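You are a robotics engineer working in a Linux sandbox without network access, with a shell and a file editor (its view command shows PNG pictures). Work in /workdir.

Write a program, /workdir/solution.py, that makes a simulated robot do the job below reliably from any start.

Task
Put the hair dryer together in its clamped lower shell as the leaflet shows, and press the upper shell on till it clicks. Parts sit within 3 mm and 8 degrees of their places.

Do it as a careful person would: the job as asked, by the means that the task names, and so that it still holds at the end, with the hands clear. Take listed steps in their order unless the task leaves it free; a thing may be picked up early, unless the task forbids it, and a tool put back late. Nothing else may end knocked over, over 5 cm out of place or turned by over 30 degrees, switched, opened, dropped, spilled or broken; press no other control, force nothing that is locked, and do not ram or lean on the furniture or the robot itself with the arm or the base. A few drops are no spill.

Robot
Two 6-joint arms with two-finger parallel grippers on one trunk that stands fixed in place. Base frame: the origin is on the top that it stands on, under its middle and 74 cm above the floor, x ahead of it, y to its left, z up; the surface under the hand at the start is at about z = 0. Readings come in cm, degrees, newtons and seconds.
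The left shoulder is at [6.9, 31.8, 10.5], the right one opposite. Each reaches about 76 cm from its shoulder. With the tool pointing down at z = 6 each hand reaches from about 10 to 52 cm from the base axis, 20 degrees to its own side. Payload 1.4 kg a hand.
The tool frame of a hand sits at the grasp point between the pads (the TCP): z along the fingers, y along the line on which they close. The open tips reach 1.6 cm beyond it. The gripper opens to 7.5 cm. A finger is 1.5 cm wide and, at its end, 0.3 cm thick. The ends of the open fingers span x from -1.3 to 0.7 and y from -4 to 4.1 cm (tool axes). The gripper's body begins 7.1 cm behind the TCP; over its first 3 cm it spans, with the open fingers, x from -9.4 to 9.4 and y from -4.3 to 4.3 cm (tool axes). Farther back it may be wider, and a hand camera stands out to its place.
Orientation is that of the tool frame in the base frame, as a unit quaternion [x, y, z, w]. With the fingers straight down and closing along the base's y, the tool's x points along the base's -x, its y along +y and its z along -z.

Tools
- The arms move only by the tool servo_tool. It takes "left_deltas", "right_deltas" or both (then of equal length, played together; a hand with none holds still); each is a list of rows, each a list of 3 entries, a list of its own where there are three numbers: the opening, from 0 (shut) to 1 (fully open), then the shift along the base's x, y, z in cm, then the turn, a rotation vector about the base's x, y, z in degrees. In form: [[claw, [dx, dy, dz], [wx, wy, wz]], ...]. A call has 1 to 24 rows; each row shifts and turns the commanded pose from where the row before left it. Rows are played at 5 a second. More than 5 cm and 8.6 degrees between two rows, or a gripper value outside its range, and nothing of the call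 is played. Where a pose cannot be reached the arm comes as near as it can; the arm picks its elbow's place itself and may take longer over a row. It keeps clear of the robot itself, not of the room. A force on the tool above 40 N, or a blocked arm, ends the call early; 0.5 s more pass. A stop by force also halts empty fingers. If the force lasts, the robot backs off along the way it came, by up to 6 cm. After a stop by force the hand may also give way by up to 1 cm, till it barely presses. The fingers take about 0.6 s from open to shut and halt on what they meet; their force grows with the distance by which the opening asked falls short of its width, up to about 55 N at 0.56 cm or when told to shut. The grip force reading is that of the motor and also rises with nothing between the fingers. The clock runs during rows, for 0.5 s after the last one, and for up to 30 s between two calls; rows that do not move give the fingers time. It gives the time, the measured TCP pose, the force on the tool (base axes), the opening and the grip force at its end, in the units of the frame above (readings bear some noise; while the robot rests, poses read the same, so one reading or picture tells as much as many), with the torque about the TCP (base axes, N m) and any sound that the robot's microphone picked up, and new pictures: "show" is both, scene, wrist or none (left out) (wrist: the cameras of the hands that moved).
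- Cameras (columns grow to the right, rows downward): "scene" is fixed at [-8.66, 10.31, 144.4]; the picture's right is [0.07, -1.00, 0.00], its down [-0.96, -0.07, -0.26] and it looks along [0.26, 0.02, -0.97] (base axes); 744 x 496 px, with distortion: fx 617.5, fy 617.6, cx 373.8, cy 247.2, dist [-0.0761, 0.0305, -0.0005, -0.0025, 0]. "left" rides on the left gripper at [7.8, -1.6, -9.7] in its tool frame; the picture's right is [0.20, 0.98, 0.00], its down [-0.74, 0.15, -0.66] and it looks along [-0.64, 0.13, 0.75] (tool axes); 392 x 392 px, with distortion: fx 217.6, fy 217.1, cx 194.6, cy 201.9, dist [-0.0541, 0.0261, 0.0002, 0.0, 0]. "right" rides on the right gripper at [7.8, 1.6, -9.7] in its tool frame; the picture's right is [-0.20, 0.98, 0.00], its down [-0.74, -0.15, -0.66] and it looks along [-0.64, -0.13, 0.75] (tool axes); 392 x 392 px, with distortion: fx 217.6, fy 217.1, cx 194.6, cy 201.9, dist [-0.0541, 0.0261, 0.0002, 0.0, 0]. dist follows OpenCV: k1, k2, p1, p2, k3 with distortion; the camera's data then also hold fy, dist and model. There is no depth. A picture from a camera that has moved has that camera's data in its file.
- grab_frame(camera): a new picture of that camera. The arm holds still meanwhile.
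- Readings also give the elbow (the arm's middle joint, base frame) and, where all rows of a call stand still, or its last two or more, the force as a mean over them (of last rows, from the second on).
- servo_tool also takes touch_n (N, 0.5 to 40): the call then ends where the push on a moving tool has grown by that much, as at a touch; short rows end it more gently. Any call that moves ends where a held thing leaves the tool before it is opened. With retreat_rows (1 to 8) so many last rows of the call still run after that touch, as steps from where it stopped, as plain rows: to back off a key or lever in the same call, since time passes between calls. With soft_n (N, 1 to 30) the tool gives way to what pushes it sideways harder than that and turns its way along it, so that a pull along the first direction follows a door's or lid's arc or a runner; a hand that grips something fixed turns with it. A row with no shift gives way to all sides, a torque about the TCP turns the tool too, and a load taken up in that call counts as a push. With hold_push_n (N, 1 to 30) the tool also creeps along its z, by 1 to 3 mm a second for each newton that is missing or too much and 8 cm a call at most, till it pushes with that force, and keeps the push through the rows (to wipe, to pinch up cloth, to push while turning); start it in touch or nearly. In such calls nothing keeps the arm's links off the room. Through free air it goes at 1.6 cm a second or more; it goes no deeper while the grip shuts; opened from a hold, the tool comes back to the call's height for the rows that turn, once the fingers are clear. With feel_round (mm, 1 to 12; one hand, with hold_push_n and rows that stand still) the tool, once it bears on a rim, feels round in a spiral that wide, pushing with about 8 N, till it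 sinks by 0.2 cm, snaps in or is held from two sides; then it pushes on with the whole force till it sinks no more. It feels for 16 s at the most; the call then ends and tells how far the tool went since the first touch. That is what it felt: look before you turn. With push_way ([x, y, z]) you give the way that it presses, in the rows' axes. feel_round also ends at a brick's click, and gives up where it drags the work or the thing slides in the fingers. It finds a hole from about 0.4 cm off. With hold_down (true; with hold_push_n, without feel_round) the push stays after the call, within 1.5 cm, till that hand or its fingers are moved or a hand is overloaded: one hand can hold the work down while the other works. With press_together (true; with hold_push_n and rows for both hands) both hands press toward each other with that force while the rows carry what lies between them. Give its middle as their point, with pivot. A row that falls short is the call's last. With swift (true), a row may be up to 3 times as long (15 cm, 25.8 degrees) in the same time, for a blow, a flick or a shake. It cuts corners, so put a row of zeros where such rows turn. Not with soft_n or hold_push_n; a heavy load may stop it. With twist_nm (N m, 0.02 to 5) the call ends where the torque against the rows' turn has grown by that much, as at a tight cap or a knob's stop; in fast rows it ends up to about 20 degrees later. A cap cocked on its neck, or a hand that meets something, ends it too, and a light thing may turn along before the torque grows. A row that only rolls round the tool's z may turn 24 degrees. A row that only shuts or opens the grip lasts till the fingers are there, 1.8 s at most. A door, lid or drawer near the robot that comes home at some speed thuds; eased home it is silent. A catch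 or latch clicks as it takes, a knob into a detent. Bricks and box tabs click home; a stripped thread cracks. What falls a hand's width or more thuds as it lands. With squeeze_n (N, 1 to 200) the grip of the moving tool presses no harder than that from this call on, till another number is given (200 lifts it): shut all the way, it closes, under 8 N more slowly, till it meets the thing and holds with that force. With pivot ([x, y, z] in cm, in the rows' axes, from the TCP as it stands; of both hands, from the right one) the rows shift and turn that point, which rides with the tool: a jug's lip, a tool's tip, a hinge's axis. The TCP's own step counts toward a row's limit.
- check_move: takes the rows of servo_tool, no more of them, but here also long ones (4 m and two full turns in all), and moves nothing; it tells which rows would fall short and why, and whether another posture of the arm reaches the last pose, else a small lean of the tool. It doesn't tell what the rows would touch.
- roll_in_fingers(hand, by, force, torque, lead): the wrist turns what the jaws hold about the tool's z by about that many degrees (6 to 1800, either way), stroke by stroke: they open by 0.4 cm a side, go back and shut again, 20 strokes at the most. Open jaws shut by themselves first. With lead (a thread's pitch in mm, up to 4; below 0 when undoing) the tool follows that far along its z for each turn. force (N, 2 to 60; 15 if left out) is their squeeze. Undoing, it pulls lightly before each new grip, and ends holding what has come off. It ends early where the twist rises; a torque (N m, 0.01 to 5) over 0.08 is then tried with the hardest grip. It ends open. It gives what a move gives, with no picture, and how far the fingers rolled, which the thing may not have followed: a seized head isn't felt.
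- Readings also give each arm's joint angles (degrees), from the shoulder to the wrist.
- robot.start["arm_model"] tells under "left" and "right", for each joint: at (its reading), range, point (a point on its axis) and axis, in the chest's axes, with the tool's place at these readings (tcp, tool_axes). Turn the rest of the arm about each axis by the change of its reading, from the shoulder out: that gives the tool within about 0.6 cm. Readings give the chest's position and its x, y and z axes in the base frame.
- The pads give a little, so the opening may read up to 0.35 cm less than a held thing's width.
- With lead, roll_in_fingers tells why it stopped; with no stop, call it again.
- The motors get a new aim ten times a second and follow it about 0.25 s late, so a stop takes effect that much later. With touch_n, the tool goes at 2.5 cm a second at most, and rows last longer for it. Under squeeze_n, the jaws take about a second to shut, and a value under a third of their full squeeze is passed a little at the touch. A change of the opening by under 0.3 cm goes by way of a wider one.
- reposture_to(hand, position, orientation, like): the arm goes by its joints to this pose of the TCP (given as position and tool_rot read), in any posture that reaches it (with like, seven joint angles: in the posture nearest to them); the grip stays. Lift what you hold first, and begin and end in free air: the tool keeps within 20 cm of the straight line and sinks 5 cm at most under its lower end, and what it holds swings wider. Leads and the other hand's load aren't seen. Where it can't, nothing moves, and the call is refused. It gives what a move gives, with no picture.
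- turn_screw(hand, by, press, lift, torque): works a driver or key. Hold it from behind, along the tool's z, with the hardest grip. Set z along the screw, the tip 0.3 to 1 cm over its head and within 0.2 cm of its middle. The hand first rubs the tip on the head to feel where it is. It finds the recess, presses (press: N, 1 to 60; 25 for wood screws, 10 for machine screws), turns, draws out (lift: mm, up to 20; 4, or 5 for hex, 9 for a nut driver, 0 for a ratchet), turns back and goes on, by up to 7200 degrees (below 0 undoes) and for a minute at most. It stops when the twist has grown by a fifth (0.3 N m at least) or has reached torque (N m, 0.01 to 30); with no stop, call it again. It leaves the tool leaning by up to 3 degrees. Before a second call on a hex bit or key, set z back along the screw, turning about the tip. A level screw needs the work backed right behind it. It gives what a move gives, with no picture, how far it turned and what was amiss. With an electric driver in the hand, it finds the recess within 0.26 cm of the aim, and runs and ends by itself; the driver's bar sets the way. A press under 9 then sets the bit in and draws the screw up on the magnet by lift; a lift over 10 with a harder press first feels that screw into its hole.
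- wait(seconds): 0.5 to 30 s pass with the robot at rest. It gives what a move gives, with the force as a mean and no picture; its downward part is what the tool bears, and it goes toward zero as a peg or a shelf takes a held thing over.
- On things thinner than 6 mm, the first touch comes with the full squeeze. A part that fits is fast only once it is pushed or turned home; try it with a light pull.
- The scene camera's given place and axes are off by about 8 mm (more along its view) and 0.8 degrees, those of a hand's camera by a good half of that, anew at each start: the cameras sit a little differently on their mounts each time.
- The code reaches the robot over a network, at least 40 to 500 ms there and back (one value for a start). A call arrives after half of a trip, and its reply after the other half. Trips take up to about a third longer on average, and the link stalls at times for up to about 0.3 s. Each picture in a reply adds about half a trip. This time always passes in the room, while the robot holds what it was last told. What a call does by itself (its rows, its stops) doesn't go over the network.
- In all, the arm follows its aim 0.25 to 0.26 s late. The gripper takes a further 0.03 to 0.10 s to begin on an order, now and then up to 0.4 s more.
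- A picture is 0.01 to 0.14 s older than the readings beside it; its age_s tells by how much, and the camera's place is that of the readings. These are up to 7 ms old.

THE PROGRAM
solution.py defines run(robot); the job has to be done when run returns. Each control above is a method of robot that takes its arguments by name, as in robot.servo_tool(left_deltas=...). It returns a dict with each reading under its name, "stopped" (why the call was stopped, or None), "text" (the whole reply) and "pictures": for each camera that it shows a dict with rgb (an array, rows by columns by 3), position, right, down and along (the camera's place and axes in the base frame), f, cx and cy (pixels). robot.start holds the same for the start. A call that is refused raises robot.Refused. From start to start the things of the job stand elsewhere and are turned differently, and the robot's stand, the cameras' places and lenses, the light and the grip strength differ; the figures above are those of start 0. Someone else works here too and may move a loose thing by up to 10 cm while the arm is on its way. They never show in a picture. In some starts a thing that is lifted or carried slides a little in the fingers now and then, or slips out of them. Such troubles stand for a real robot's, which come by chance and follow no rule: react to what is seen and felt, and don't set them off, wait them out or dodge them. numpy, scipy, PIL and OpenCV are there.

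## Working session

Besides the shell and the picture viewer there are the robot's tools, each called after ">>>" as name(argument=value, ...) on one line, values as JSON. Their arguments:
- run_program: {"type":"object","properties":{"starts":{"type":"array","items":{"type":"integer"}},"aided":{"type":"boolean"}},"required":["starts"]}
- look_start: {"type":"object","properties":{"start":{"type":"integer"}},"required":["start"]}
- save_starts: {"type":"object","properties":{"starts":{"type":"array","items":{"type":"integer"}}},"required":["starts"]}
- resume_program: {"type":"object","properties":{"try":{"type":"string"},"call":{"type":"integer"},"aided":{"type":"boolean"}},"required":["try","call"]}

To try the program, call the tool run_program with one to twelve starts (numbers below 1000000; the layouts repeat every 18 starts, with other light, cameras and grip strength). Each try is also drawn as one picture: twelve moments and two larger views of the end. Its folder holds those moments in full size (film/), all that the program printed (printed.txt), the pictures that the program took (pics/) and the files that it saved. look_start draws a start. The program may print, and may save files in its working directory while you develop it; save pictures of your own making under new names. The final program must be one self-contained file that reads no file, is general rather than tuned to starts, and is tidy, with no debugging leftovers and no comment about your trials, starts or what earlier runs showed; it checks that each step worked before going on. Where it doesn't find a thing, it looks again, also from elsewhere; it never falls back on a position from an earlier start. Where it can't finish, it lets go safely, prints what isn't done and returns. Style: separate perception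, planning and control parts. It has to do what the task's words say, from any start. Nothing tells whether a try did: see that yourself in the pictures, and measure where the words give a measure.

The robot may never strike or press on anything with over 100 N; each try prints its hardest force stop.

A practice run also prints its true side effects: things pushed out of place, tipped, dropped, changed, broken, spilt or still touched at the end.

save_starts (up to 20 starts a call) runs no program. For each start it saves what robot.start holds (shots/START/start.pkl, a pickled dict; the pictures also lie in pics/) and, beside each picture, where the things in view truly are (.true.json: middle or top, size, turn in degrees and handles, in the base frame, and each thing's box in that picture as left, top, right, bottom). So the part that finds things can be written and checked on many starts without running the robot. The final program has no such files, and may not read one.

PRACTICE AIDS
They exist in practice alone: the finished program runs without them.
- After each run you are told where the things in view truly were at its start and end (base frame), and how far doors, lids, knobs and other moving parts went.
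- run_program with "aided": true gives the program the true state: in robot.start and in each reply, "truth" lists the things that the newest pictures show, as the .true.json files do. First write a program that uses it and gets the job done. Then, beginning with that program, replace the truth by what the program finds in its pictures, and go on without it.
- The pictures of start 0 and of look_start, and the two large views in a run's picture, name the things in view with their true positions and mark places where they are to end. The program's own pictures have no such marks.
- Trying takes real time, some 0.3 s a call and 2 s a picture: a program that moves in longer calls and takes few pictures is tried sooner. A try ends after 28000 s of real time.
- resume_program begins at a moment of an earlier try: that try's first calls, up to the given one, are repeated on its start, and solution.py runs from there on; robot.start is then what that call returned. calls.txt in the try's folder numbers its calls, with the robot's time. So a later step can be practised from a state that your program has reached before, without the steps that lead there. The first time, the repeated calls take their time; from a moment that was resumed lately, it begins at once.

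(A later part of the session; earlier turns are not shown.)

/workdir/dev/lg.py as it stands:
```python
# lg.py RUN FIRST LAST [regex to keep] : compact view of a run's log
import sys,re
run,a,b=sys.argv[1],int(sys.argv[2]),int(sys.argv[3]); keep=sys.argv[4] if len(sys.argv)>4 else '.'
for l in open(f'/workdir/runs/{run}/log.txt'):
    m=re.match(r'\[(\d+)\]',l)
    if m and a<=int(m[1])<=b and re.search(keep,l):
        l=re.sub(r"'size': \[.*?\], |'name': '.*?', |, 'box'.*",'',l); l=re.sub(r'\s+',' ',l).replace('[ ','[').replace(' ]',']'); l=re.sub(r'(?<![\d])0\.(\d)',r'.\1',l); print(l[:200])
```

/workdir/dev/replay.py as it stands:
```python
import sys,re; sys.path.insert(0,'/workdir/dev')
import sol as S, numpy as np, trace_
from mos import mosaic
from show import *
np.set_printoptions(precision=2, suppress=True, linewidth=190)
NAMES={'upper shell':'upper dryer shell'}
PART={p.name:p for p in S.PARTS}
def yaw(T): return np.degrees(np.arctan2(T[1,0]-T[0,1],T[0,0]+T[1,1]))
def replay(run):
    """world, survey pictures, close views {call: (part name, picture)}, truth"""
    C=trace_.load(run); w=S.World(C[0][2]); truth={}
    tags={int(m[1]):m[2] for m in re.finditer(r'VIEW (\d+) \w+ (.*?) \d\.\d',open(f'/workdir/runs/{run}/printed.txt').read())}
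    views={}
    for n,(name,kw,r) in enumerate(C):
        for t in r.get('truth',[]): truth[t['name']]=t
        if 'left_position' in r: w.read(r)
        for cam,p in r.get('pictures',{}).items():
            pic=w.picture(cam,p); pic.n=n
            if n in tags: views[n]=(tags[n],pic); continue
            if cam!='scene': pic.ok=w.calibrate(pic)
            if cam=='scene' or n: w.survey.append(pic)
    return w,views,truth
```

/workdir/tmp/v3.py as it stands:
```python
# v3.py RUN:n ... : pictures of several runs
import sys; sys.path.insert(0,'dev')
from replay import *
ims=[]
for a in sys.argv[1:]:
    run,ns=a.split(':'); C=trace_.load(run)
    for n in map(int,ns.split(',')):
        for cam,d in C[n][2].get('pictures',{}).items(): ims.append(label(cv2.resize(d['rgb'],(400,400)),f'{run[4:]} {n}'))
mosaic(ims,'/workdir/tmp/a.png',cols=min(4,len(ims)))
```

View /workdir/tmp/a.png

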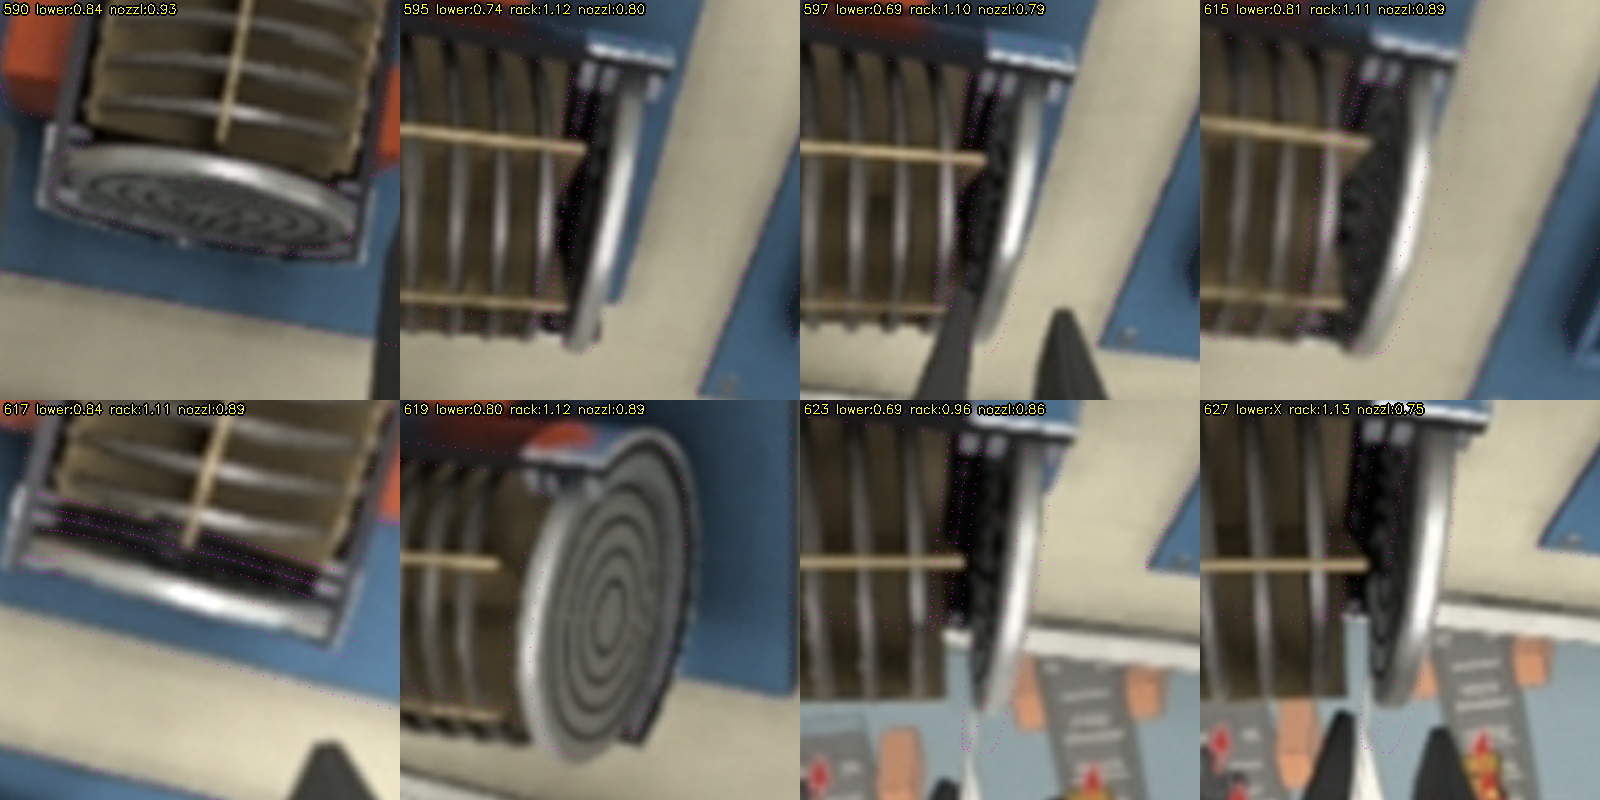

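```bash
cd /workdir && grep -E "LET GO|ROUTE|SETBACK|recognise|opening|IN PLACE" runs/022_start47/log.txt | cut -c1-170 | awk '/LET GO noz/{p=1} p' | head -60; python dev/lg.py 022_start47 120 143 | cut -c1-160
```

```text
[122] LET GO nozzle grille at [24.8  44.15  5.95]
[123] SETBACK let go
[127] recognise nozzle grille [127] q0.89 at [24.92 44.15  3.18] y-179 err [-1.58  0.05  0.08] y1 (t32) 4s
[129] recognise nozzle grille [127, 129] q1.02 at [27.44 48.43  2.8 ] y172 err [ 0.94  4.33 -0.3 ] y-8 (t32) 8s
[129] ROUTE nozzle grille left lean44 w5.1 to [25. 44.] > left lean10 w0.4 to [34. 37.] 14.9 (17s)
[142] SETBACK stopped in row 1 (left hand): the force on the tool passed its limit at 41 N (the readings are from after the stop); the commanded pose is now the measured 
[146] recognise nozzle grille [146] q1.13 at [26.33 49.26  3.32] y6 err [-0.17  5.46  0.32] y5 (t25) 2s
[148] recognise nozzle grille [146, 148] q0.78 at [25.01 44.02  2.94] y-177 err [-1.49  0.22 -0.06] y2 (t25) 19s
[148] ROUTE nozzle grille left lean0 w0.4 to [34. 37.] 1.9 (0s)
[158] opening left 0.00 -> 0.33 grip 33.0
[160] ROUTE nozzle grille left lean1 w0.4 to [34. 37.] 0.8 (0s)
[186] opening left 0.90 -> 0.91 grip 0.1
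[188] IN PLACE? nozzle grille True [ 0.08  0.11 -0.05] [0.14 1.06] truth {'name': 'nozzle grille', 'centre': [35.5, 36.3, 5.1], 'size': [0.4, 5.2, 5.2], 'yaw': 90.0, 'til
[188] ROUTE lint filter left lean10 w0.4 to [34. 22.] 0.3 (0s)
[201] opening left 0.00 -> 0.31 grip 33.3
[203] ROUTE lint filter left lean10 w0.4 to [34. 22.] 0.1 (0s)
[204] LET GO lint filter at [35.24 30.24 13.85]
[205] SETBACK let go
[209] recognise lint filter [209] q0.96 at [43.95 33.28  3.02] y-89 err [0.65 1.18 2.42] y1 (t94) 2s
[211] recognise lint filter [209, 211] q1.02 at [42.05 32.59  0.3 ] y-175 err [-1.25  0.49 -0.3 ] y-85 (t94) 1s
[211] ROUTE lint filter left lean20 w7.2 to [10. 65.] > left lean53 w7.2 to [26. 49.] > left lean0 w0.4 to [34. 22.] 27.0 (6s)
[244] opening left 0.00 -> 6.99 grip 31.3
[246] ROUTE lint filter left lean21 w7.2 to [ 15. -10.] > left lean53 w7.2 to [26. 49.] > left lean0 w0.4 to [34. 22.] 19.9 (4s)
[259] opening left 8.40 -> 7.47 grip 0.0
[261] ROUTE lint filter left lean53 w7.2 to [26. 49.] > left lean0 w0.4 to [34. 22.] 10.9 (1s)
[304] opening left 0.00 -> 0.01 grip 8.1
[306] opening left 7.50 -> 7.46 grip 0.0
[307] SETBACK the fingers did not close on the lint filter
[311] recognise lint filter [311] q1.15 at [ 14.9  -10.11   0.25] y-111 err [-0.9  -0.41  0.05] y-49 (t90) 0s
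[313] recognise lint filter [311, 313] q1.06 at [15.06 -9.97  0.27] y-54 err [-0.74 -0.27  0.07] y8 (t90) 1s
[313] ROUTE lint filter left lean53 w7.2 to [26. 49.] > left lean0 w0.4 to [34. 22.] 18.2 (5s)
[322] SETBACK stopped in row 1 (left hand): the force on the tool passed its limit at 40 N (the readings are from after the stop); the commanded pose is now the measured 
[328] recognise lint filter [328] q1.13 at [ 15.78 -10.27   0.2 ] y33 err [-0.02 -0.57 -0.  ] y-85 (t90) 0s
[330] recognise lint filter [328, 330] q1.13 at [16.14 -9.39  0.22] y95 err [0.34 0.31 0.02] y-23 (t90) 1s
[330] ROUTE lint filter left lean53 w7.2 to [26. 50.] > left lean0 w0.4 to [35. 22.] 17.3 (4s)
[358] opening left 0.00 -> 0.0 grip 40.8
[360] opening left 7.50 -> 7.5 grip 0.0
[361] SETBACK the fingers did not close on the lint filter
[367] recognise lint filter [367] q0.95 at [16.26 -9.71  0.2 ] y65 err [ 0.26  0.29 -0.  ] y-54 (t90) 0s
[369] recognise lint filter [367, 369] q1.04 at [16.24 -9.75  0.23] y95 err [0.24 0.25 0.03] y-24 (t90) 1s
[369] ROUTE lint filter left lean53 w7.2 to [26. 50.] > left lean0 w0.4 to [35. 23.] 18.3 (4s)
[406] opening left 0.00 -> 0.0 grip 40.8
[408] opening left 7.50 -> 7.49 grip 0.0
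[409] SETBACK the fingers did not close on the lint filter
[414] recognise lint filter [414] q0.99 at [ 15.83 -10.34   0.19] y-144 err [ 0.23  0.26 -0.01] y-84 (t90) 0s
[416] recognise lint filter [414, 416] q1.06 at [ 15.78 -10.37   0.23] y-113 err [0.18 0.23 0.03] y-53 (t90) 1s
[416] ROUTE lint filter left lean53 w7.2 to [26. 50.] > left lean0 w0.4 to [35. 23.] 19.7 (4s)
[442] opening left 0.00 -> 0.04 grip 0.0
[444] opening left 7.50 -> 7.49 grip 0.1
[445] SETBACK the fingers did not close on the lint filter
[447] ROUTE intake grille left lean10 w0.4 to [35. 21.] 0.1 (0s)
[459] opening left 0.00 -> 0.28 grip 32.1
[460] LET GO intake grille at [25.33 54.88  6.36]
[461] SETBACK let go
[465] recognise intake grille [465] q0.91 at [25.39 55.02  4.74] y2 err [-2.11  0.72  0.64] y2 (t29) 1s
[467] recognise intake grille [465, 467] q0.94 at [25.42 55.25  4.08] y2 err [-2.08  0.95 -0.02] y2 (t29) 2s
[467] ROUTE intake grille left lean10 w0.4 to [35. 21.] 1.2 (0s)
[478] opening left 0.00 -> 0.33 grip 32.4
[480] ROUTE intake grille left lean9 w0.4 to [35. 21.] 0.4 (0s)
[502] opening left 0.90 -> 0.85 grip 0.0
[120] settle [-.04 .03 .1 .21 -.21 .28] F [-.2 -.5 1.1] o 2.62 
[121] opening left .00 -> .29 grip 32.2 
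[122] LET GO nozzle grille at [24.8 44.15 5.95] 
[123] SETBACK let go 
[123] RECOVER t 249.9 
[125] FIND nozzle grille t 253.5 
[127] track 127 lower shell q.84 c.72 e.66 n282 d[-.12 -.13 -.02 -.15 .16 -.1] 
[127] track 127 rack q1.09 c.92 e.86 n550 d[-.02 -.02 .04 .02 -.02 .02] 
[127] recognise nozzle grille [127] q.89 at [24.92 44.15 3.18] y-179 err [-1.58 .05 .08] y1 (t32) 4s 
[129] track 129 lower shell q.83 c.77 e.60 n294 d[-.2 -.2 -.03 -.23 .27 -.17] 
[129] track 129 rack q1.14 c.97 e.90 n613 d[.06 .02 .08 .2 -.07 -.16] 
[129] track 127 nozzle grille FAIL at [27.44 48.43 2.8] y172 err [.94 4.33 -.3] y-8 (t32) 
[129] recognise nozzle grille [127, 129] q1.02 at [27.44 48.43 2.8] y172 err [.94 4.33 -.3] y-8 (t32) 8s 
[129] ROUTE nozzle grille left lean44 w5.1 to [25. 44.] > left lean10 w.4 to [34. 37.] 14.9 (17s) 
[129] PICK left nozzle grille t None 
[131] settle [-.12 -.07 .02 -.32 -.05 .23] F [-.6 -.6 .6] o 6.1 
[132] track 132 rack q1.01 c.94 e.72 n616 d[-.07 -.04 -.26 -.23 .31 .14] 
[132] track 132 nozzle grille q.68 c.86 e.36 n32 d[-.09 .04 -.01 .15 -1.71 .1] at [27.38 48.49 2.8] y172 err [.88 4.39 -.3] y-8 (t32) 
[133] settle [-.36 .27 .33 .61 .6 .69] F [-2.7 .2 3.7] o 6.1 
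[134] settle [-.41 .43 .16 1.31 .95 1.19] F [-1.3 -.5 6.2] o 6.11 
[135] settle [-.34 .37 .06 .96 .87 .86] F [-1.4 .1 5.3] o 6.11 
[136] settle [-.34 .36 .03 .95 .87 .93] F [-5.9 .6 5.1] o 6.12 
[137] settle [-.36 .33 .02 .83 .75 1.07] F [-4.7 1.7 5.7] o 6.12 
[138] settle [-.33 .26 .02 .69 .45 .79] F [-5.1 2.2 5.3] o 6.12 
[139] settle [-.29 .25 -.01 .66 .53 .25] F [-5.2 .4 4.8] o 6.12 
[140] track 140 rack q1.00 c.93 e.72 n588 d[.14 -.28 -.16 -.32 .07 -.52] 
[140] track 140 nozzle grille FAIL at [27.37 48.48 2.8] y172 err [.87 4.68 -.2] y-9 (t28) 
[141] settle [-1.28 .58 .78 2.15 1.74 1.55] F [-21.4 -6.8 22.4] o 6.13 
[142] settle [-1.69 .94 1.26 3.94 3.05 1.75] F [-6.2 -6.2 8.2] o 6.13 
[142] SETBACK stopped in row 1 (left hand): the force on the tool passed its limit at 41 N (the readings are from after the stop); the commanded pose is now the
[142] RECOVER t 311.2 
```

```bash
cd /workdir && python dev/lg.py 022_start47 261 360 | cut -c1-160 | grep -v "lower shell\|track.*rack"; rm -f tmp/a.png; python tmp/v3.py 022_start47:261,$(grep -E "^\[(26[2-9]|27.|28.|29.|3[0-5].)\] +track.*lint" runs/022_start47/log.txt | sed 's/.*track \([0-9]*\).*/\1/' | sort -un | head -7 | paste -sd,)
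```

```text
[261] track 261 lint filter q1.10 c.97 e.84 n148 d[.04 -.07 -.08 -.68 .46 .4] at [15.07 -10. .62] y120 err [-.73 -.3 .42] y2 (t90) 
[261] ROUTE lint filter left lean53 w7.2 to [26. 49.] > left lean0 w.4 to [34. 22.] 10.9 (1s) 
[261] PICK left lint filter t None 
[264] settle [.35 -.1 -.14 .64 -1.66 .49] F [-1.7 1.8 .8] o 7.47 
[265] settle [.15 -.18 .04 .31 -1.01 .45] F [-.5 .9 1.5] o 7.47 
[266] settle [.01 -.12 -.14 .34 -.29 .06] F [-1. .2 .3] o 7.47 
[267] track 267 lint filter q1.17 c.97 e.95 n97 d[-.13 .01 -.08 .07 .09 -.07] at [15.01 -10.01 .58] y120 err [-.79 -.31 .38] y2 (t90) 
[268] settle [.04 -.05 .03 .42 -.08 .17] F [-.2 .4 .5] o 7.47 
[269] track 269 lint filter q1.18 c.95 e.98 n108 d[.03 -.03 -.02 -.08 -.08 .25] at [15.02 -10.02 .57] y120 err [-.78 -.32 .37] y2 (t90) 
[270] line_up [.13 -.39 1.04 .52 .3 .1] F [3.5 -2.3 2.1] o 7.46 
[271] line_up [.1 -.37 1.1 -.32 -.15 .21] F [3.4 -3.9 5.8] o 7.46 
[272] line_up [.09 -.33 1.14 -.97 -.39 .34] F [2.5 -2.9 4.9] o 7.51 
[273] line_up [.08 -.27 1.16 -1.04 -.46 .06] F [2.5 -2.7 4.5] o 7.51 
[274] line_up [.07 -.26 1.18 -1.09 -.32 .05] F [2.7 -3.6 6.3] o 7.51 
[275] line_up [-.01 -.2 1.19 -1. -.18 .02] F [-.3 -3.3 3.4] o 7.51 
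[276] line_up [.02 -.2 1.17 -1. -.18 -0.] F [-.1 -.7 5.4] o 7.51 
[277] line_up [.02 -.2 1.17 -.62 .04 -.06] F [-1.2 -.5 5.6] o 7.51 
[278] line_up [-.01 -.23 1.13 -.43 .2 -.11] F [-.6 -1. 5.2] o 7.51 
[279] line_up [.02 -.23 1.1 -.47 .11 .04] F [-1.6 -.2 5.4] o 7.51 
[280] line_up [-.01 -.26 1.09 -.3 .34 -.04] F [-1.8 -.2 7.] o 7.51 
[281] line_up [0. -.26 1.09 -.21 .37 -.09] F [-.4 .5 6.4] o 7.51 
[282] line_up [.01 -.27 1.11 -.29 .26 -.03] F [.9 .1 7.] o 7.51 
[283] lower [0. -.25 1.13 -.21 .37 -.1] F [.1 -2. 5.6] o 7.51 
[284] lower [-0. -.24 1.13 -.21 .37 -.1] F [.8 -1.6 5.4] o 7.51 
[285] lower [-.01 -.29 1.11 -.18 .19 -.04] F [.9 -1.4 6.1] o 7.5 
[286] lower [-.01 -.32 1.09 -.18 .19 -.01] F [1.8 -1.5 6.6] o 7.51 
[287] lower [-.01 -.32 1.09 -.18 .19 -.01] F [1. -2.3 6.3] o 7.51 
[288] lower [.01 -.33 1.06 -.18 .19 -.03] F [-.4 -.7 8.3] o 7.51 
[289] lower [0. -.33 1.07 -.18 .19 -.02] F [2.5 -1.6 8.1] o 7.51 
[290] lower [0. -.33 1.07 -.18 .19 -.02] F [1.1 -1.5 8.4] o 7.5 
[291] lower [.03 -.39 1.05 -.13 .14 .13] F [2.2 -2.1 11.] o 7.51 
[292] settle [-.4 .29 -.22 1.79 .78 .23] F [-1. 0. 4.6] o 7.52 
[293] settle [-.34 .28 -.21 1.82 .82 .32] F [-.8 1. 5.4] o 7.53 
[294] settle [-.26 .3 -.23 1.75 .81 .37] F [.2 -1.4 5.9] o 7.53 
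[295] settle [-.26 .31 -.21 1.77 .72 .38] F [-1. .1 5.3] o 7.53 
[296] settle [-.24 .32 -.21 1.76 .72 .36] F [-.6 .3 5.9] o 7.53 
[297] settle [-.21 .3 -.19 1.49 .8 .28] F [-.8 -.5 6.] o 7.53 
[298] settle [-.19 .36 -.09 .86 .84 .25] F [-1.1 1.2 5.8] o 7.53 
[300] lower [-.06 .19 0. -.54 .36 -.3] F [-3.7 4.4 5.5] o 7.53 
[301] lower [-.05 .07 -.01 -.5 .18 -.22] F [-2.2 4.5 6.6] o 7.53 
[302] lower [-.07 .07 -.04 -.5 .18 -.2] F [-2.7 4.6 8.2] o 7.53 
[304] opening left .00 -> .01 grip 8.1 
[306] opening left 7.50 -> 7.46 grip .0 
[307] SETBACK the fingers did not close on the lint filter 
[307] RECOVER t 611.3 
[309] FIND lint filter t 615.0 
[311] recognise lint filter [311] q1.15 at [14.9 -10.11 .25] y-111 err [-.9 -.41 .05] y-49 (t90) 0s 
[313] track 313 lint filter q1.00 c.97 e.69 n109 d[.3 .27 .05 .35 .13 .24] at [15.06 -9.97 .27] y-54 err [-.74 -.27 .07] y8 (t90) 
[313] recognise lint filter [311, 313] q1.06 at [15.06 -9.97 .27] y-54 err [-.74 -.27 .07] y8 (t90) 1s 
[313] ROUTE lint filter left lean53 w7.2 to [26. 49.] > left lean0 w.4 to [34. 22.] 18.2 (5s) 
[313] PICK left lint filter t None 
[315] settle [.06 -.23 -.15 .49 -1.57 .28] F [-.1 0. .7] o 7.49 
[316] settle [.01 -.02 -.13 .64 -.7 .05] F [-1.7 1.6 .3] o 7.49 
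[317] track 317 lint filter q1.15 c.96 e.93 n95 d[-.14 .12 .1 .78 .23 -.08] at [14.97 -9.91 .31] y-55 err [-.83 -.21 .11] y7 (t90) 
[318] settle [.12 -.12 .05 .35 -.61 .22] F [-.2 .7 1.] o 7.49 
[319] settle [.05 -.13 .05 .1 -.39 .31] F [-.4 -.7 .7] o 7.49 
[320] settle [-.05 .01 -.12 .29 -.25 .23] F [.8 -2.4 0.] o 7.49 
[321] track 321 lint filter q1.17 c.96 e.96 n107 d[-0. -.02 .12 .12 .07 -.12] at [14.96 -9.9 .33] y-55 err [-.84 -.2 .13] y7 (t90) 
[322] line_up [-.04 -.3 .47 3.61 1.07 .33] F [-.1 -.2 -.3] o 7.49 
[322] SETBACK stopped in row 1 (left hand): the force on the tool passed its limit at 40 N (the readings are from after the stop); the commanded pose is now the
[322] RECOVER t 643.6 
[324] FIND lint filter t 647.3 
[328] recognise lint filter [328] q1.13 at [15.78 -10.27 .2] y33 err [-.02 -.57 -0.] y-85 (t90) 0s 
[330] track 330 lint filter q1.17 c.99 e.93 n110 d[.22 -.85 .56 -1.85 1.27 .71] at [16.14 -9.39 .22] y95 err [.34 .31 .02] y-23 (t90) 
[330] recognise lint filter [328, 330] q1.13 at [16.14 -9.39 .22] y95 err [.34 .31 .02] y-23 (t90) 1s 
[330] ROUTE lint filter left lean53 w7.2 to [26. 50.] > left lean0 w.4 to [35. 22.] 17.3 (4s) 
[331] PICK left lint filter t 675.4 
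[334] settle [.26 -.03 .36 .1 -.64 .35] F [.7 .3 2.9] o 7.49 
[335] settle [.2 -.06 .18 -.18 -.37 .29] F [-.8 -.4 1.2] o 7.49 
[336] track 336 lint filter q1.18 c.95 e.98 n94 d[-.45 -.43 .13 -.39 .25 -.77] at [15.91 -9.65 .25] y94 err [.11 .05 .05] y-24 (t90) 
[337] settle [.15 .03 .2 -.3 -.62 .28] F [.2 .2 .2] o 7.49 
[338] settle [.01 .09 -.06 -.11 -.15 .02] F [-.1 1.2 .1] o 7.49 
[339] track 339 lint filter q1.17 c.94 e.98 n107 d[.02 -.03 .09 -.08 -.02 .5] at [15.91 -9.65 .27] y94 err [.11 .05 .07] y-24 (t90) 
[340] line_up [-.04 -.07 .7 .08 .9 -.04] F [-.3 .6 -.6] o 7.49 
[341] line_up [-.1 -.05 .63 .19 .91 -.12] F [1.7 0. 1.2] o 7.49 
[342] line_up [-.09 -.04 .67 -.2 .63 -.06] F [1.6 -1. 2.7] o 7.49 
[343] line_up [-.08 -.03 .67 -.26 .56 .12] F [.8 -1.4 2.3] o 7.49 
[344] line_up [-.1 -.03 .65 -.09 .31 -.07] F [2.8 -2.1 2.] o 7.49 
[345] line_up [-.11 -.01 .64 -.03 .05 -.19] F [1.8 -1.3 1.3] o 7.49 
[346] line_up [-.08 .01 .63 -0. .1 -.07] F [1. -1.6 1.2] o 7.49 
[347] lower [-.05 .01 .6 .03 .13 .01] F [.3 -1.7 2.6] o 7.49 
[348] lower [-.02 .02 .58 .02 .12 -.01] F [1.1 -.3 4.9] o 7.49 
[349] lower [-.03 .01 .56 .02 .12 0.] F [.4 -.9 6.4] o 7.49 
[350] settle [-.37 .38 .02 .25 .17 -.34] F [-2.6 2. .9] o 7.49 
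[351] settle [-.06 .11 .03 -.08 -.09 -.45] F [-3.6 2.6 2.3] o 7.49 
[352] settle [-.01 .06 .02 .04 -.12 -.21] F [-1.7 1.4 1.8] o 7.49 
[354] lower [.31 -.23 .1 -.29 -1.41 .18] F [.3 -.9 1.9] o 7.48 
[355] lower [.28 -.24 .15 -.44 -1.02 .18] F [-1.9 2.5 5.7] o 7.48 
[356] lower [.29 -.28 .32 -1.09 -.22 .17] F [-1.6 2.5 7.4] o 7.45 
[358] opening left .00 -> .0 grip 40.8 
[360] opening left 7.50 -> 7.5 grip .0 
```

View /workdir/tmp/a.png

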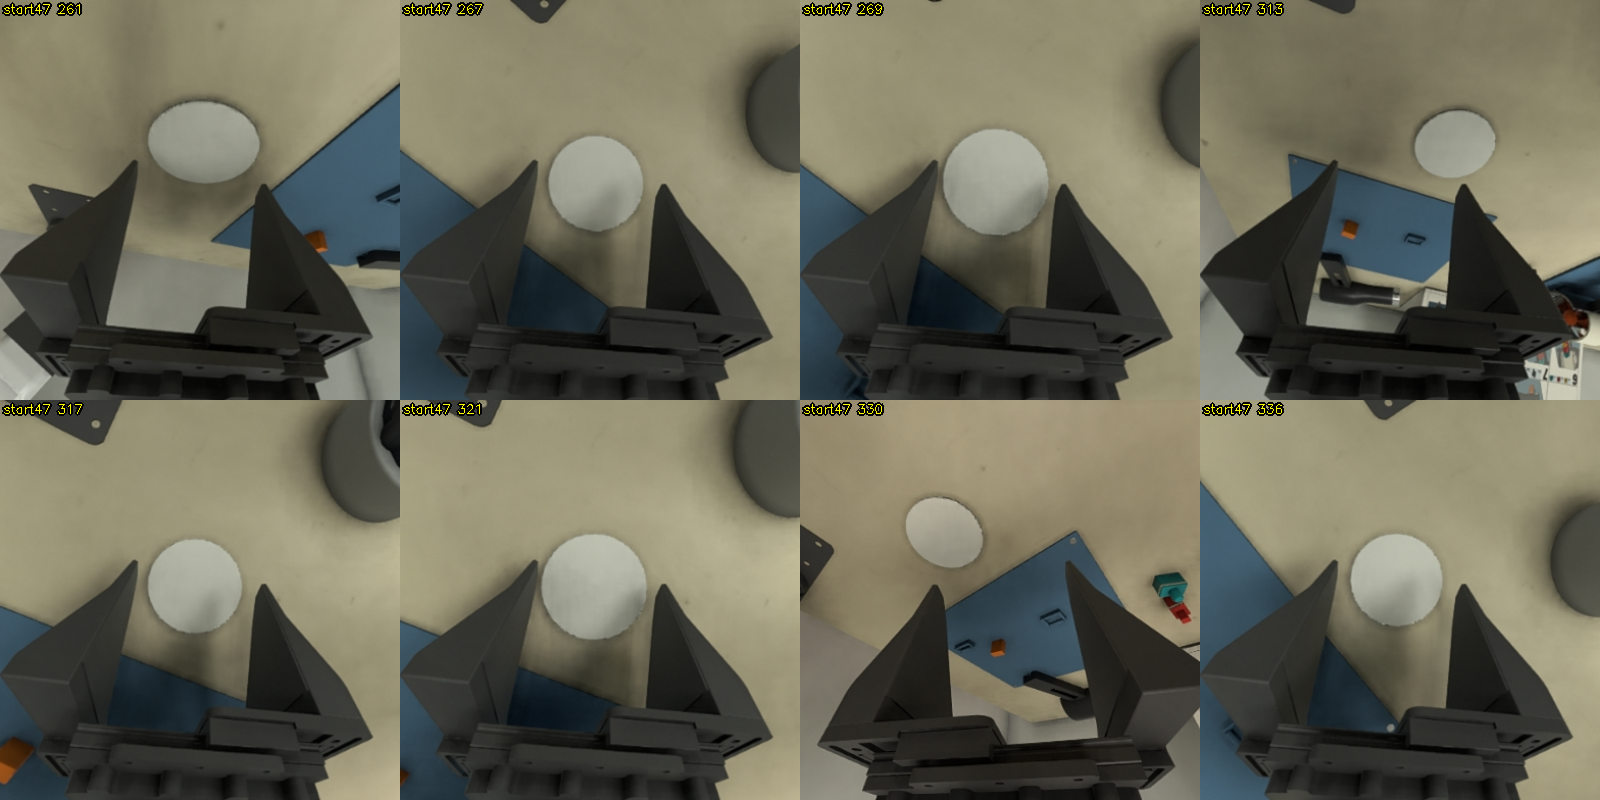

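```bash
cd /workdir && sed -n 1,204p src/10_geometry.py | grep -n -A12 "^FINGER\|^TIP\|def finger_balls\|PADS_GIVE ="| head -80
```

```text
124:TIP = 1.6
125:PADS_GIVE = .07
126-
127-# Sections of a finger: z, back edge, front edge, inner face, outer face (the last two from the jaw's plane).
128:FINGER = np.array([[TIP, -.67, .6, 0, .256], [-1.14, -3.02, .635, .07, .716], [-3.42, -5.14, .665, .24, 1.635],
129-                   [-5.04, -7.19, .685, .345, 2.274], [-6.18, -9.5, .7, .42, 2.4]])
130-
131-# Balls (x, y, z, radius) that cover the links, each in its link's frame, and the hand without its fingers.
132-LINK_BALLS = [np.array(balls, float) for balls in (
133-    [[0, 0, -6.5, 4.5], [1, 0, -1, 5]],
134-    [[0, 0, 6, 3.7], [0, 0, 11, 3.5], [0, 0, 16, 3.5], [0, 0, 21, 3.8], [0, 0, 26.4, 4.8]],
135-    [[3, 0, 5, 4.5], [9, 0, 6, 3.3], [14, 0, 6, 3.3], [19, 0, 6, 3.3], [24.5, 0, 6, 4]],
136-    [[0, 0, -6, 3.8], [5, 0, -7.4, 4.2]])]
137-PALM_BALLS = np.array([[-4.4, 0, -14, 3.4], [-4.4, 0, -10.8, 3.6], [2, 0, -12.5, 1.5], [5, 0, -11.8, 1.5]]
138-                      + [[x, y, -7.9, 1.2] for x in (-8.5, -4.4, -.2) for y in (-3.5, 0, 3.5)])
139-CAMERA_BALL = {'left': [8.8, -1.8, -10.8, 2.4], 'right': [8.8, 1.8, -10.8, 2.4]}
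140-ARM_BALL_COUNT = sum(map(len, LINK_BALLS))
--
186:def finger_balls(opening):
187-    balls = []
188-    for z in (1.45, 1., .45, -.2, -1.1, -2.2, -3.5, -5., -6.2):
189-        back, front, inner, outer = (np.interp(-z, -FINGER[:, 0], column) for column in FINGER.T[1:])
190-        radius = (outer - inner) / 2
191-        for x in np.linspace(back + radius, front - radius, 3 if z > -3 else 4):
192-            balls += [[x, side * (opening / 2 + inner + radius), z, radius] for side in (-1, 1)]
193-    return np.array(balls)
194-
195-
196-def robot_balls(hand, q, opening, load=()):
197-    """Centres and radii of the balls that cover an arm, its hand and a load given in the tool's frame."""
198-    frames = link_frames(hand, q)
```

```bash
cd /workdir && for r in 022_start50 022_start46; do grep -E "LET GO|ROUTE|SETBACK|recognise|opening.* 0.00|IN PLACE" runs/$r/log.txt | cut -c1-150 | awk '/LET GO noz/{p=1} p' | head -52; echo; done
```

```text
[162] LET GO nozzle grille at [31.73 38.7  10.78]
[163] SETBACK let go
[167] recognise nozzle grille [167] q0.81 at [31.44 35.47  0.35] y-160 err [ 0.44 -0.23 -0.15] y20 (t84) 12s
[169] recognise nozzle grille [167, 169] q0.83 at [31.38 35.65  0.36] y-178 err [ 0.38 -0.05 -0.14] y2 (t84) 5s
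[169] ROUTE nozzle grille left lean44 w5.1 to [32. 39.] > left lean0 w0.4 to [41. 31.] 16.8 (3s)
[185] opening left 0.00 -> 0.01 grip 24.9
[188] SETBACK the fingers did not close on the nozzle grille
[192] recognise nozzle grille [192] q1.03 at [32.81 35.57  0.23] y146 err [ 0.51 -0.23 -0.27] y-34 (t84) 0s
[194] recognise nozzle grille [192, 194] q0.89 at [32.65 35.6   0.37] y4 err [ 0.35 -0.2  -0.13] y4 (t84) 1s
[194] ROUTE nozzle grille left lean44 w5.1 to [32. 39.] > left lean40 w0.4 to [41. 31.] 23.8 (6s)
[210] opening left 0.00 -> 0.08 grip 0.0
[213] SETBACK the fingers did not close on the nozzle grille
[217] recognise nozzle grille [217] q1.02 at [34.74 35.6   0.22] y-68 err [ 0.54 -0.2  -0.28] y-68 (t83) 0s
[219] recognise nozzle grille [217, 219] q0.92 at [34.53 35.59  0.46] y-155 err [ 0.33 -0.21 -0.04] y25 (t83) 0s
[219] ROUTE nozzle grille left lean47 w5.1 to [32. 39.] > left lean0 w0.4 to [41. 31.] 15.0 (2s)
[253] SETBACK stopped in row 1 (left hand): the force on the tool passed its limit at 46 N (the readings are from after the stop); the commanded pose 
[257] recognise nozzle grille [257] q1.03 at [34.69 35.63  0.28] y-34 err [ 0.49 -0.17 -0.22] y-34 (t83) 0s
[259] recognise nozzle grille [257, 259] q0.99 at [34.56 35.52  0.42] y122 err [ 0.36 -0.28 -0.08] y-58 (t83) 0s
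[259] ROUTE nozzle grille left lean44 w5.1 to [32. 39.] > left lean0 w0.4 to [41. 31.] 18.9 (4s)
[292] SETBACK stopped in row 1 (left hand): the force on the tool passed its limit at 40 N (the readings are from after the stop); the commanded pose 
[296] recognise nozzle grille [296] q1.06 at [34.87 35.66  0.26] y-36 err [ 0.57 -0.24 -0.24] y-36 (t83) 0s
[298] recognise nozzle grille [296, 298] q1.00 at [34.68 35.57  0.32] y63 err [ 0.38 -0.33 -0.18] y63 (t83) 1s
[298] ROUTE nozzle grille left lean44 w5.1 to [32. 39.] > left lean0 w0.4 to [41. 31.] 20.6 (4s)
[314] opening left 0.00 -> 4.98 grip 32.1
[316] ROUTE nozzle grille left lean42 w5.1 to [41. 31.] 9.0 (20s)
[321] SETBACK stopped in row 1 (left hand): the held thing left the tool; the commanded pose is now the measured one
[325] recognise nozzle grille [325] q0.94 at [40.65 30.69  5.37] y180 err [-6.45 -0.51  4.77] y90 (t83) 13s
[327] recognise nozzle grille [325, 327] q0.87 at [47.44 30.76  0.33] y-115 err [ 0.34 -0.44 -0.27] y-25 (t83) 14s
[327] ROUTE nozzle grille left lean20 w5.1 to [10. 60.] > left lean44 w5.1 to [32. 39.] > left lean0 w5.1 to [41. 31.] 35.3 (8s)
[342] opening left 0.00 -> 5.04 grip 32.3
[344] ROUTE nozzle grille left lean23 w5.1 to [10. 60.] > left lean44 w5.1 to [32. 39.] > left lean0 w5.1 to [41. 31.] 28.8 (6s)
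[362] ROUTE nozzle grille left lean44 w5.1 to [32. 39.] > left lean10 w0.4 to [41. 31.] 14.4 (2s)
[374] opening left 0.00 -> 4.98 grip 30.8
[376] ROUTE nozzle grille left lean46 w5.1 to [32. 39.] > left lean10 w0.4 to [41. 31.] 7.1 (12s)
[566] SETBACK the nozzle grille did not go in
[568] ROUTE nozzle grille left lean45 w5.1 to [32. 39.] > left lean10 w0.4 to [41. 31.] 9.0 (14s)
[731] SETBACK stopped in row 1 (left hand): the held thing left the tool; the commanded pose is now the measured one
[735] recognise nozzle grille [735] q0.92 at [30.34 40.81  1.21] y-4 err [ 0.44 -0.19 -0.19] y-4 (t73) 2s
[737] recognise nozzle grille [735, 737] q0.91 at [30.29 40.77  1.28] y64 err [ 0.39 -0.23 -0.12] y64 (t73) 0s
[737] ROUTE nozzle grille left lean40 w5.1 to [41. 31.] 10.3 (5s)
[750] opening left 0.00 -> 5.01 grip 33.8
[752] ROUTE nozzle grille left lean41 w5.1 to [41. 31.] 2.4 (0s)
[785] IN PLACE? nozzle grille True [-0.07  0.11 -0.05] [0.13 0.6 ] truth {'name': 'nozzle grille', 'centre': [40.5, 31.3, 5.1], 'size': [0.4, 5.2, 5.2
[785] ROUTE lint filter left lean10 w0.4 to [41. 16.] 0.2 (0s)
[796] opening left 0.00 -> 0.29 grip 34.8
[798] ROUTE lint filter left lean10 w0.4 to [41. 16.] 0.1 (0s)
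[799] LET GO lint filter at [32.69 43.79 10.76]
[800] SETBACK let go
[804] recognise lint filter [804] q0.94 at [33.01 39.92  1.15] y-135 err [ 0.61 -0.18 -0.65] y45 (t112) 0s
[806] recognise lint filter [804, 806] q0.99 at [32.76 40.02  1.6 ] y74 err [ 0.36 -0.08 -0.2 ] y74 (t112) 1s
[806] ROUTE lint filter left lean30 w7.2 to [41. 16.] 8.7 (5s)
[837] opening left 0.00 -> 5.31 grip 32.0

[176] LET GO nozzle grille at [35.22 36.76 12.92]
[177] SETBACK let go
[181] recognise nozzle grille [181] q0.88 at [35.3  36.71  5.24] y1 err [-0.2   0.51  0.04] y2 (t1) 17s
[183] recognise nozzle grille [181, 183] q0.83 at [35.24 36.06  5.39] y1 err [-0.26 -0.14  0.19] y2 (t1) 17s
[183] IN PLACE? nozzle grille False [-0.53 -0.64  0.29] [0.86 3.2 ] truth {'name': 'nozzle grille', 'centre': [35.5, 36.2, 5.2], 'size': [0.4, 5.2, 5.
[183] ROUTE nozzle grille left lean0 w5.1 to [36. 37.] 6.5 (5s)
[193] opening left 0.00 -> 5.26 grip 30.3
[195] ROUTE nozzle grille left lean0 w5.1 to [36. 37.] 0.3 (0s)
[256] recognise nozzle grille [256] q0.94 at [34.69 44.01  0.91] y-49 err [ 0.39  0.61 -0.59] y41 (t99) 0s
[258] recognise nozzle grille [256, 258] q0.95 at [34.48 43.73  1.3 ] y115 err [ 0.18  0.33 -0.2 ] y25 (t99) 1s
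[258] ROUTE nozzle grille left lean64 w5.1 to [27. 44.] > left lean0 w0.4 to [36. 37.] 20.1 (6s)
[283] opening left 0.00 -> 0.51 grip 30.2
[286] SETBACK the fingers did not close on the nozzle grille
[290] recognise nozzle grille [290] q1.11 at [31.88 41.68  0.58] y178 err [0.18 0.38 0.08] y-9 (t90) 0s
[292] recognise nozzle grille [290, 292] q1.02 at [31.82 41.67  0.5 ] y-151 err [0.12 0.37 0.  ] y22 (t90) 1s
[292] ROUTE nozzle grille left lean44 w5.1 to [27. 44.] > left lean0 w0.4 to [36. 37.] 17.8 (4s)
[307] opening left 0.00 -> 0.03 grip 0.0
[310] SETBACK the fingers did not close on the nozzle grille
[314] recognise nozzle grille [314] q0.86 at [32.19 41.03  0.29] y87 err [ 0.49  0.43 -0.21] y87 (t87) 12s
[316] recognise nozzle grille [314, 316] q1.01 at [31.9  40.95  0.28] y-97 err [ 0.2   0.35 -0.22] y83 (t87) 1s
[316] ROUTE nozzle grille left lean44 w5.1 to [27. 44.] > left lean0 w0.4 to [36. 37.] 14.7 (2s)
[345] opening left 0.00 -> 0.02 grip 22.4
[348] SETBACK the fingers did not close on the nozzle grille
[352] recognise nozzle grille [352] q1.10 at [32.13 41.    0.19] y-100 err [ 0.23  0.4  -0.31] y80 (t88) 0s
[354] recognise nozzle grille [352, 354] q1.04 at [31.97 40.96  0.42] y2 err [ 0.07  0.36 -0.08] y2 (t88) 0s
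[354] ROUTE nozzle grille left lean47 w5.1 to [27. 44.] > left lean0 w0.4 to [36. 37.] 15.2 (3s)
[372] opening left 0.00 -> 4.97 grip 30.0
[374] ROUTE nozzle grille left lean45 w5.1 to [27. 44.] > left lean0 w0.4 to [36. 37.] 7.6 (16s)
[416] ROUTE nozzle grille left lean10 w0.4 to [36. 37.] 2.2 (0s)
[428] opening left 0.00 -> 0.31 grip 30.6
[430] ROUTE nozzle grille left lean10 w0.4 to [36. 37.] 1.0 (0s)
[459] IN PLACE? nozzle grille True [0.09 0.14 0.03] [0.17 0.99] truth {'name': 'nozzle grille', 'centre': [35.5, 36.3, 5.1], 'size': [0.4, 5.2, 5.2], 
[459] ROUTE lint filter left lean10 w0.4 to [36. 22.] 0.3 (0s)
[472] opening left 0.00 -> 0.31 grip 31.6
[474] ROUTE lint filter left lean10 w0.4 to [36. 22.] 0.1 (0s)
[475] LET GO lint filter at [35.65 34.64 14.43]
[476] SETBACK let go
[480] recognise lint filter [480] q0.96 at [36.84 38.97  2.7 ] y13 err [ 0.24  0.27 -0.1 ] y2 (t140) 3s
[482] recognise lint filter [480, 482] q0.95 at [36.74 39.05  2.81] y14 err [0.14 0.35 0.01] y3 (t140) 4s
[482] ROUTE lint filter left lean30 w7.2 to [36. 22.] 7.6 (4s)
[493] opening left 0.00 -> 6.91 grip 32.6
[495] ROUTE lint filter left lean31 w7.2 to [36. 22.] 1.2 (0s)
[525] IN PLACE? lint filter True [-0.02  0.08  0.06] [0.1  1.89] truth {'name': 'lint filter', 'centre': [35.5, 21.4, 5.1], 'size': [0.4, 7.2, 7.2], '
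[525] ROUTE intake grille left lean10 w0.4 to [36. 20.] 0.2 (0s)
[536] opening left 0.00 -> 0.31 grip 32.4
[538] ROUTE intake grille left lean10 w0.4 to [36. 20.] 0.1 (0s)
[539] LET GO intake grille at [27.24 54.04 12.43]
[540] SETBACK let go
[544] recognise intake grille [544] q1.10 at [27.29 58.94  0.54] y1 err [-0.11  0.34  0.04] y6 (t90) 0s
[546] recognise intake grille [544, 546] q1.10 at [27.36 58.96  0.42] y112 err [-0.04  0.36 -0.08] y-63 (t90) 0s
[546] ROUTE intake grille left lean50 w7.2 to [28. 54.] > left lean0 w0.4 to [36. 20.] 15.6 (2s)
[583] opening left 0.00 -> 6.95 grip 30.8
```

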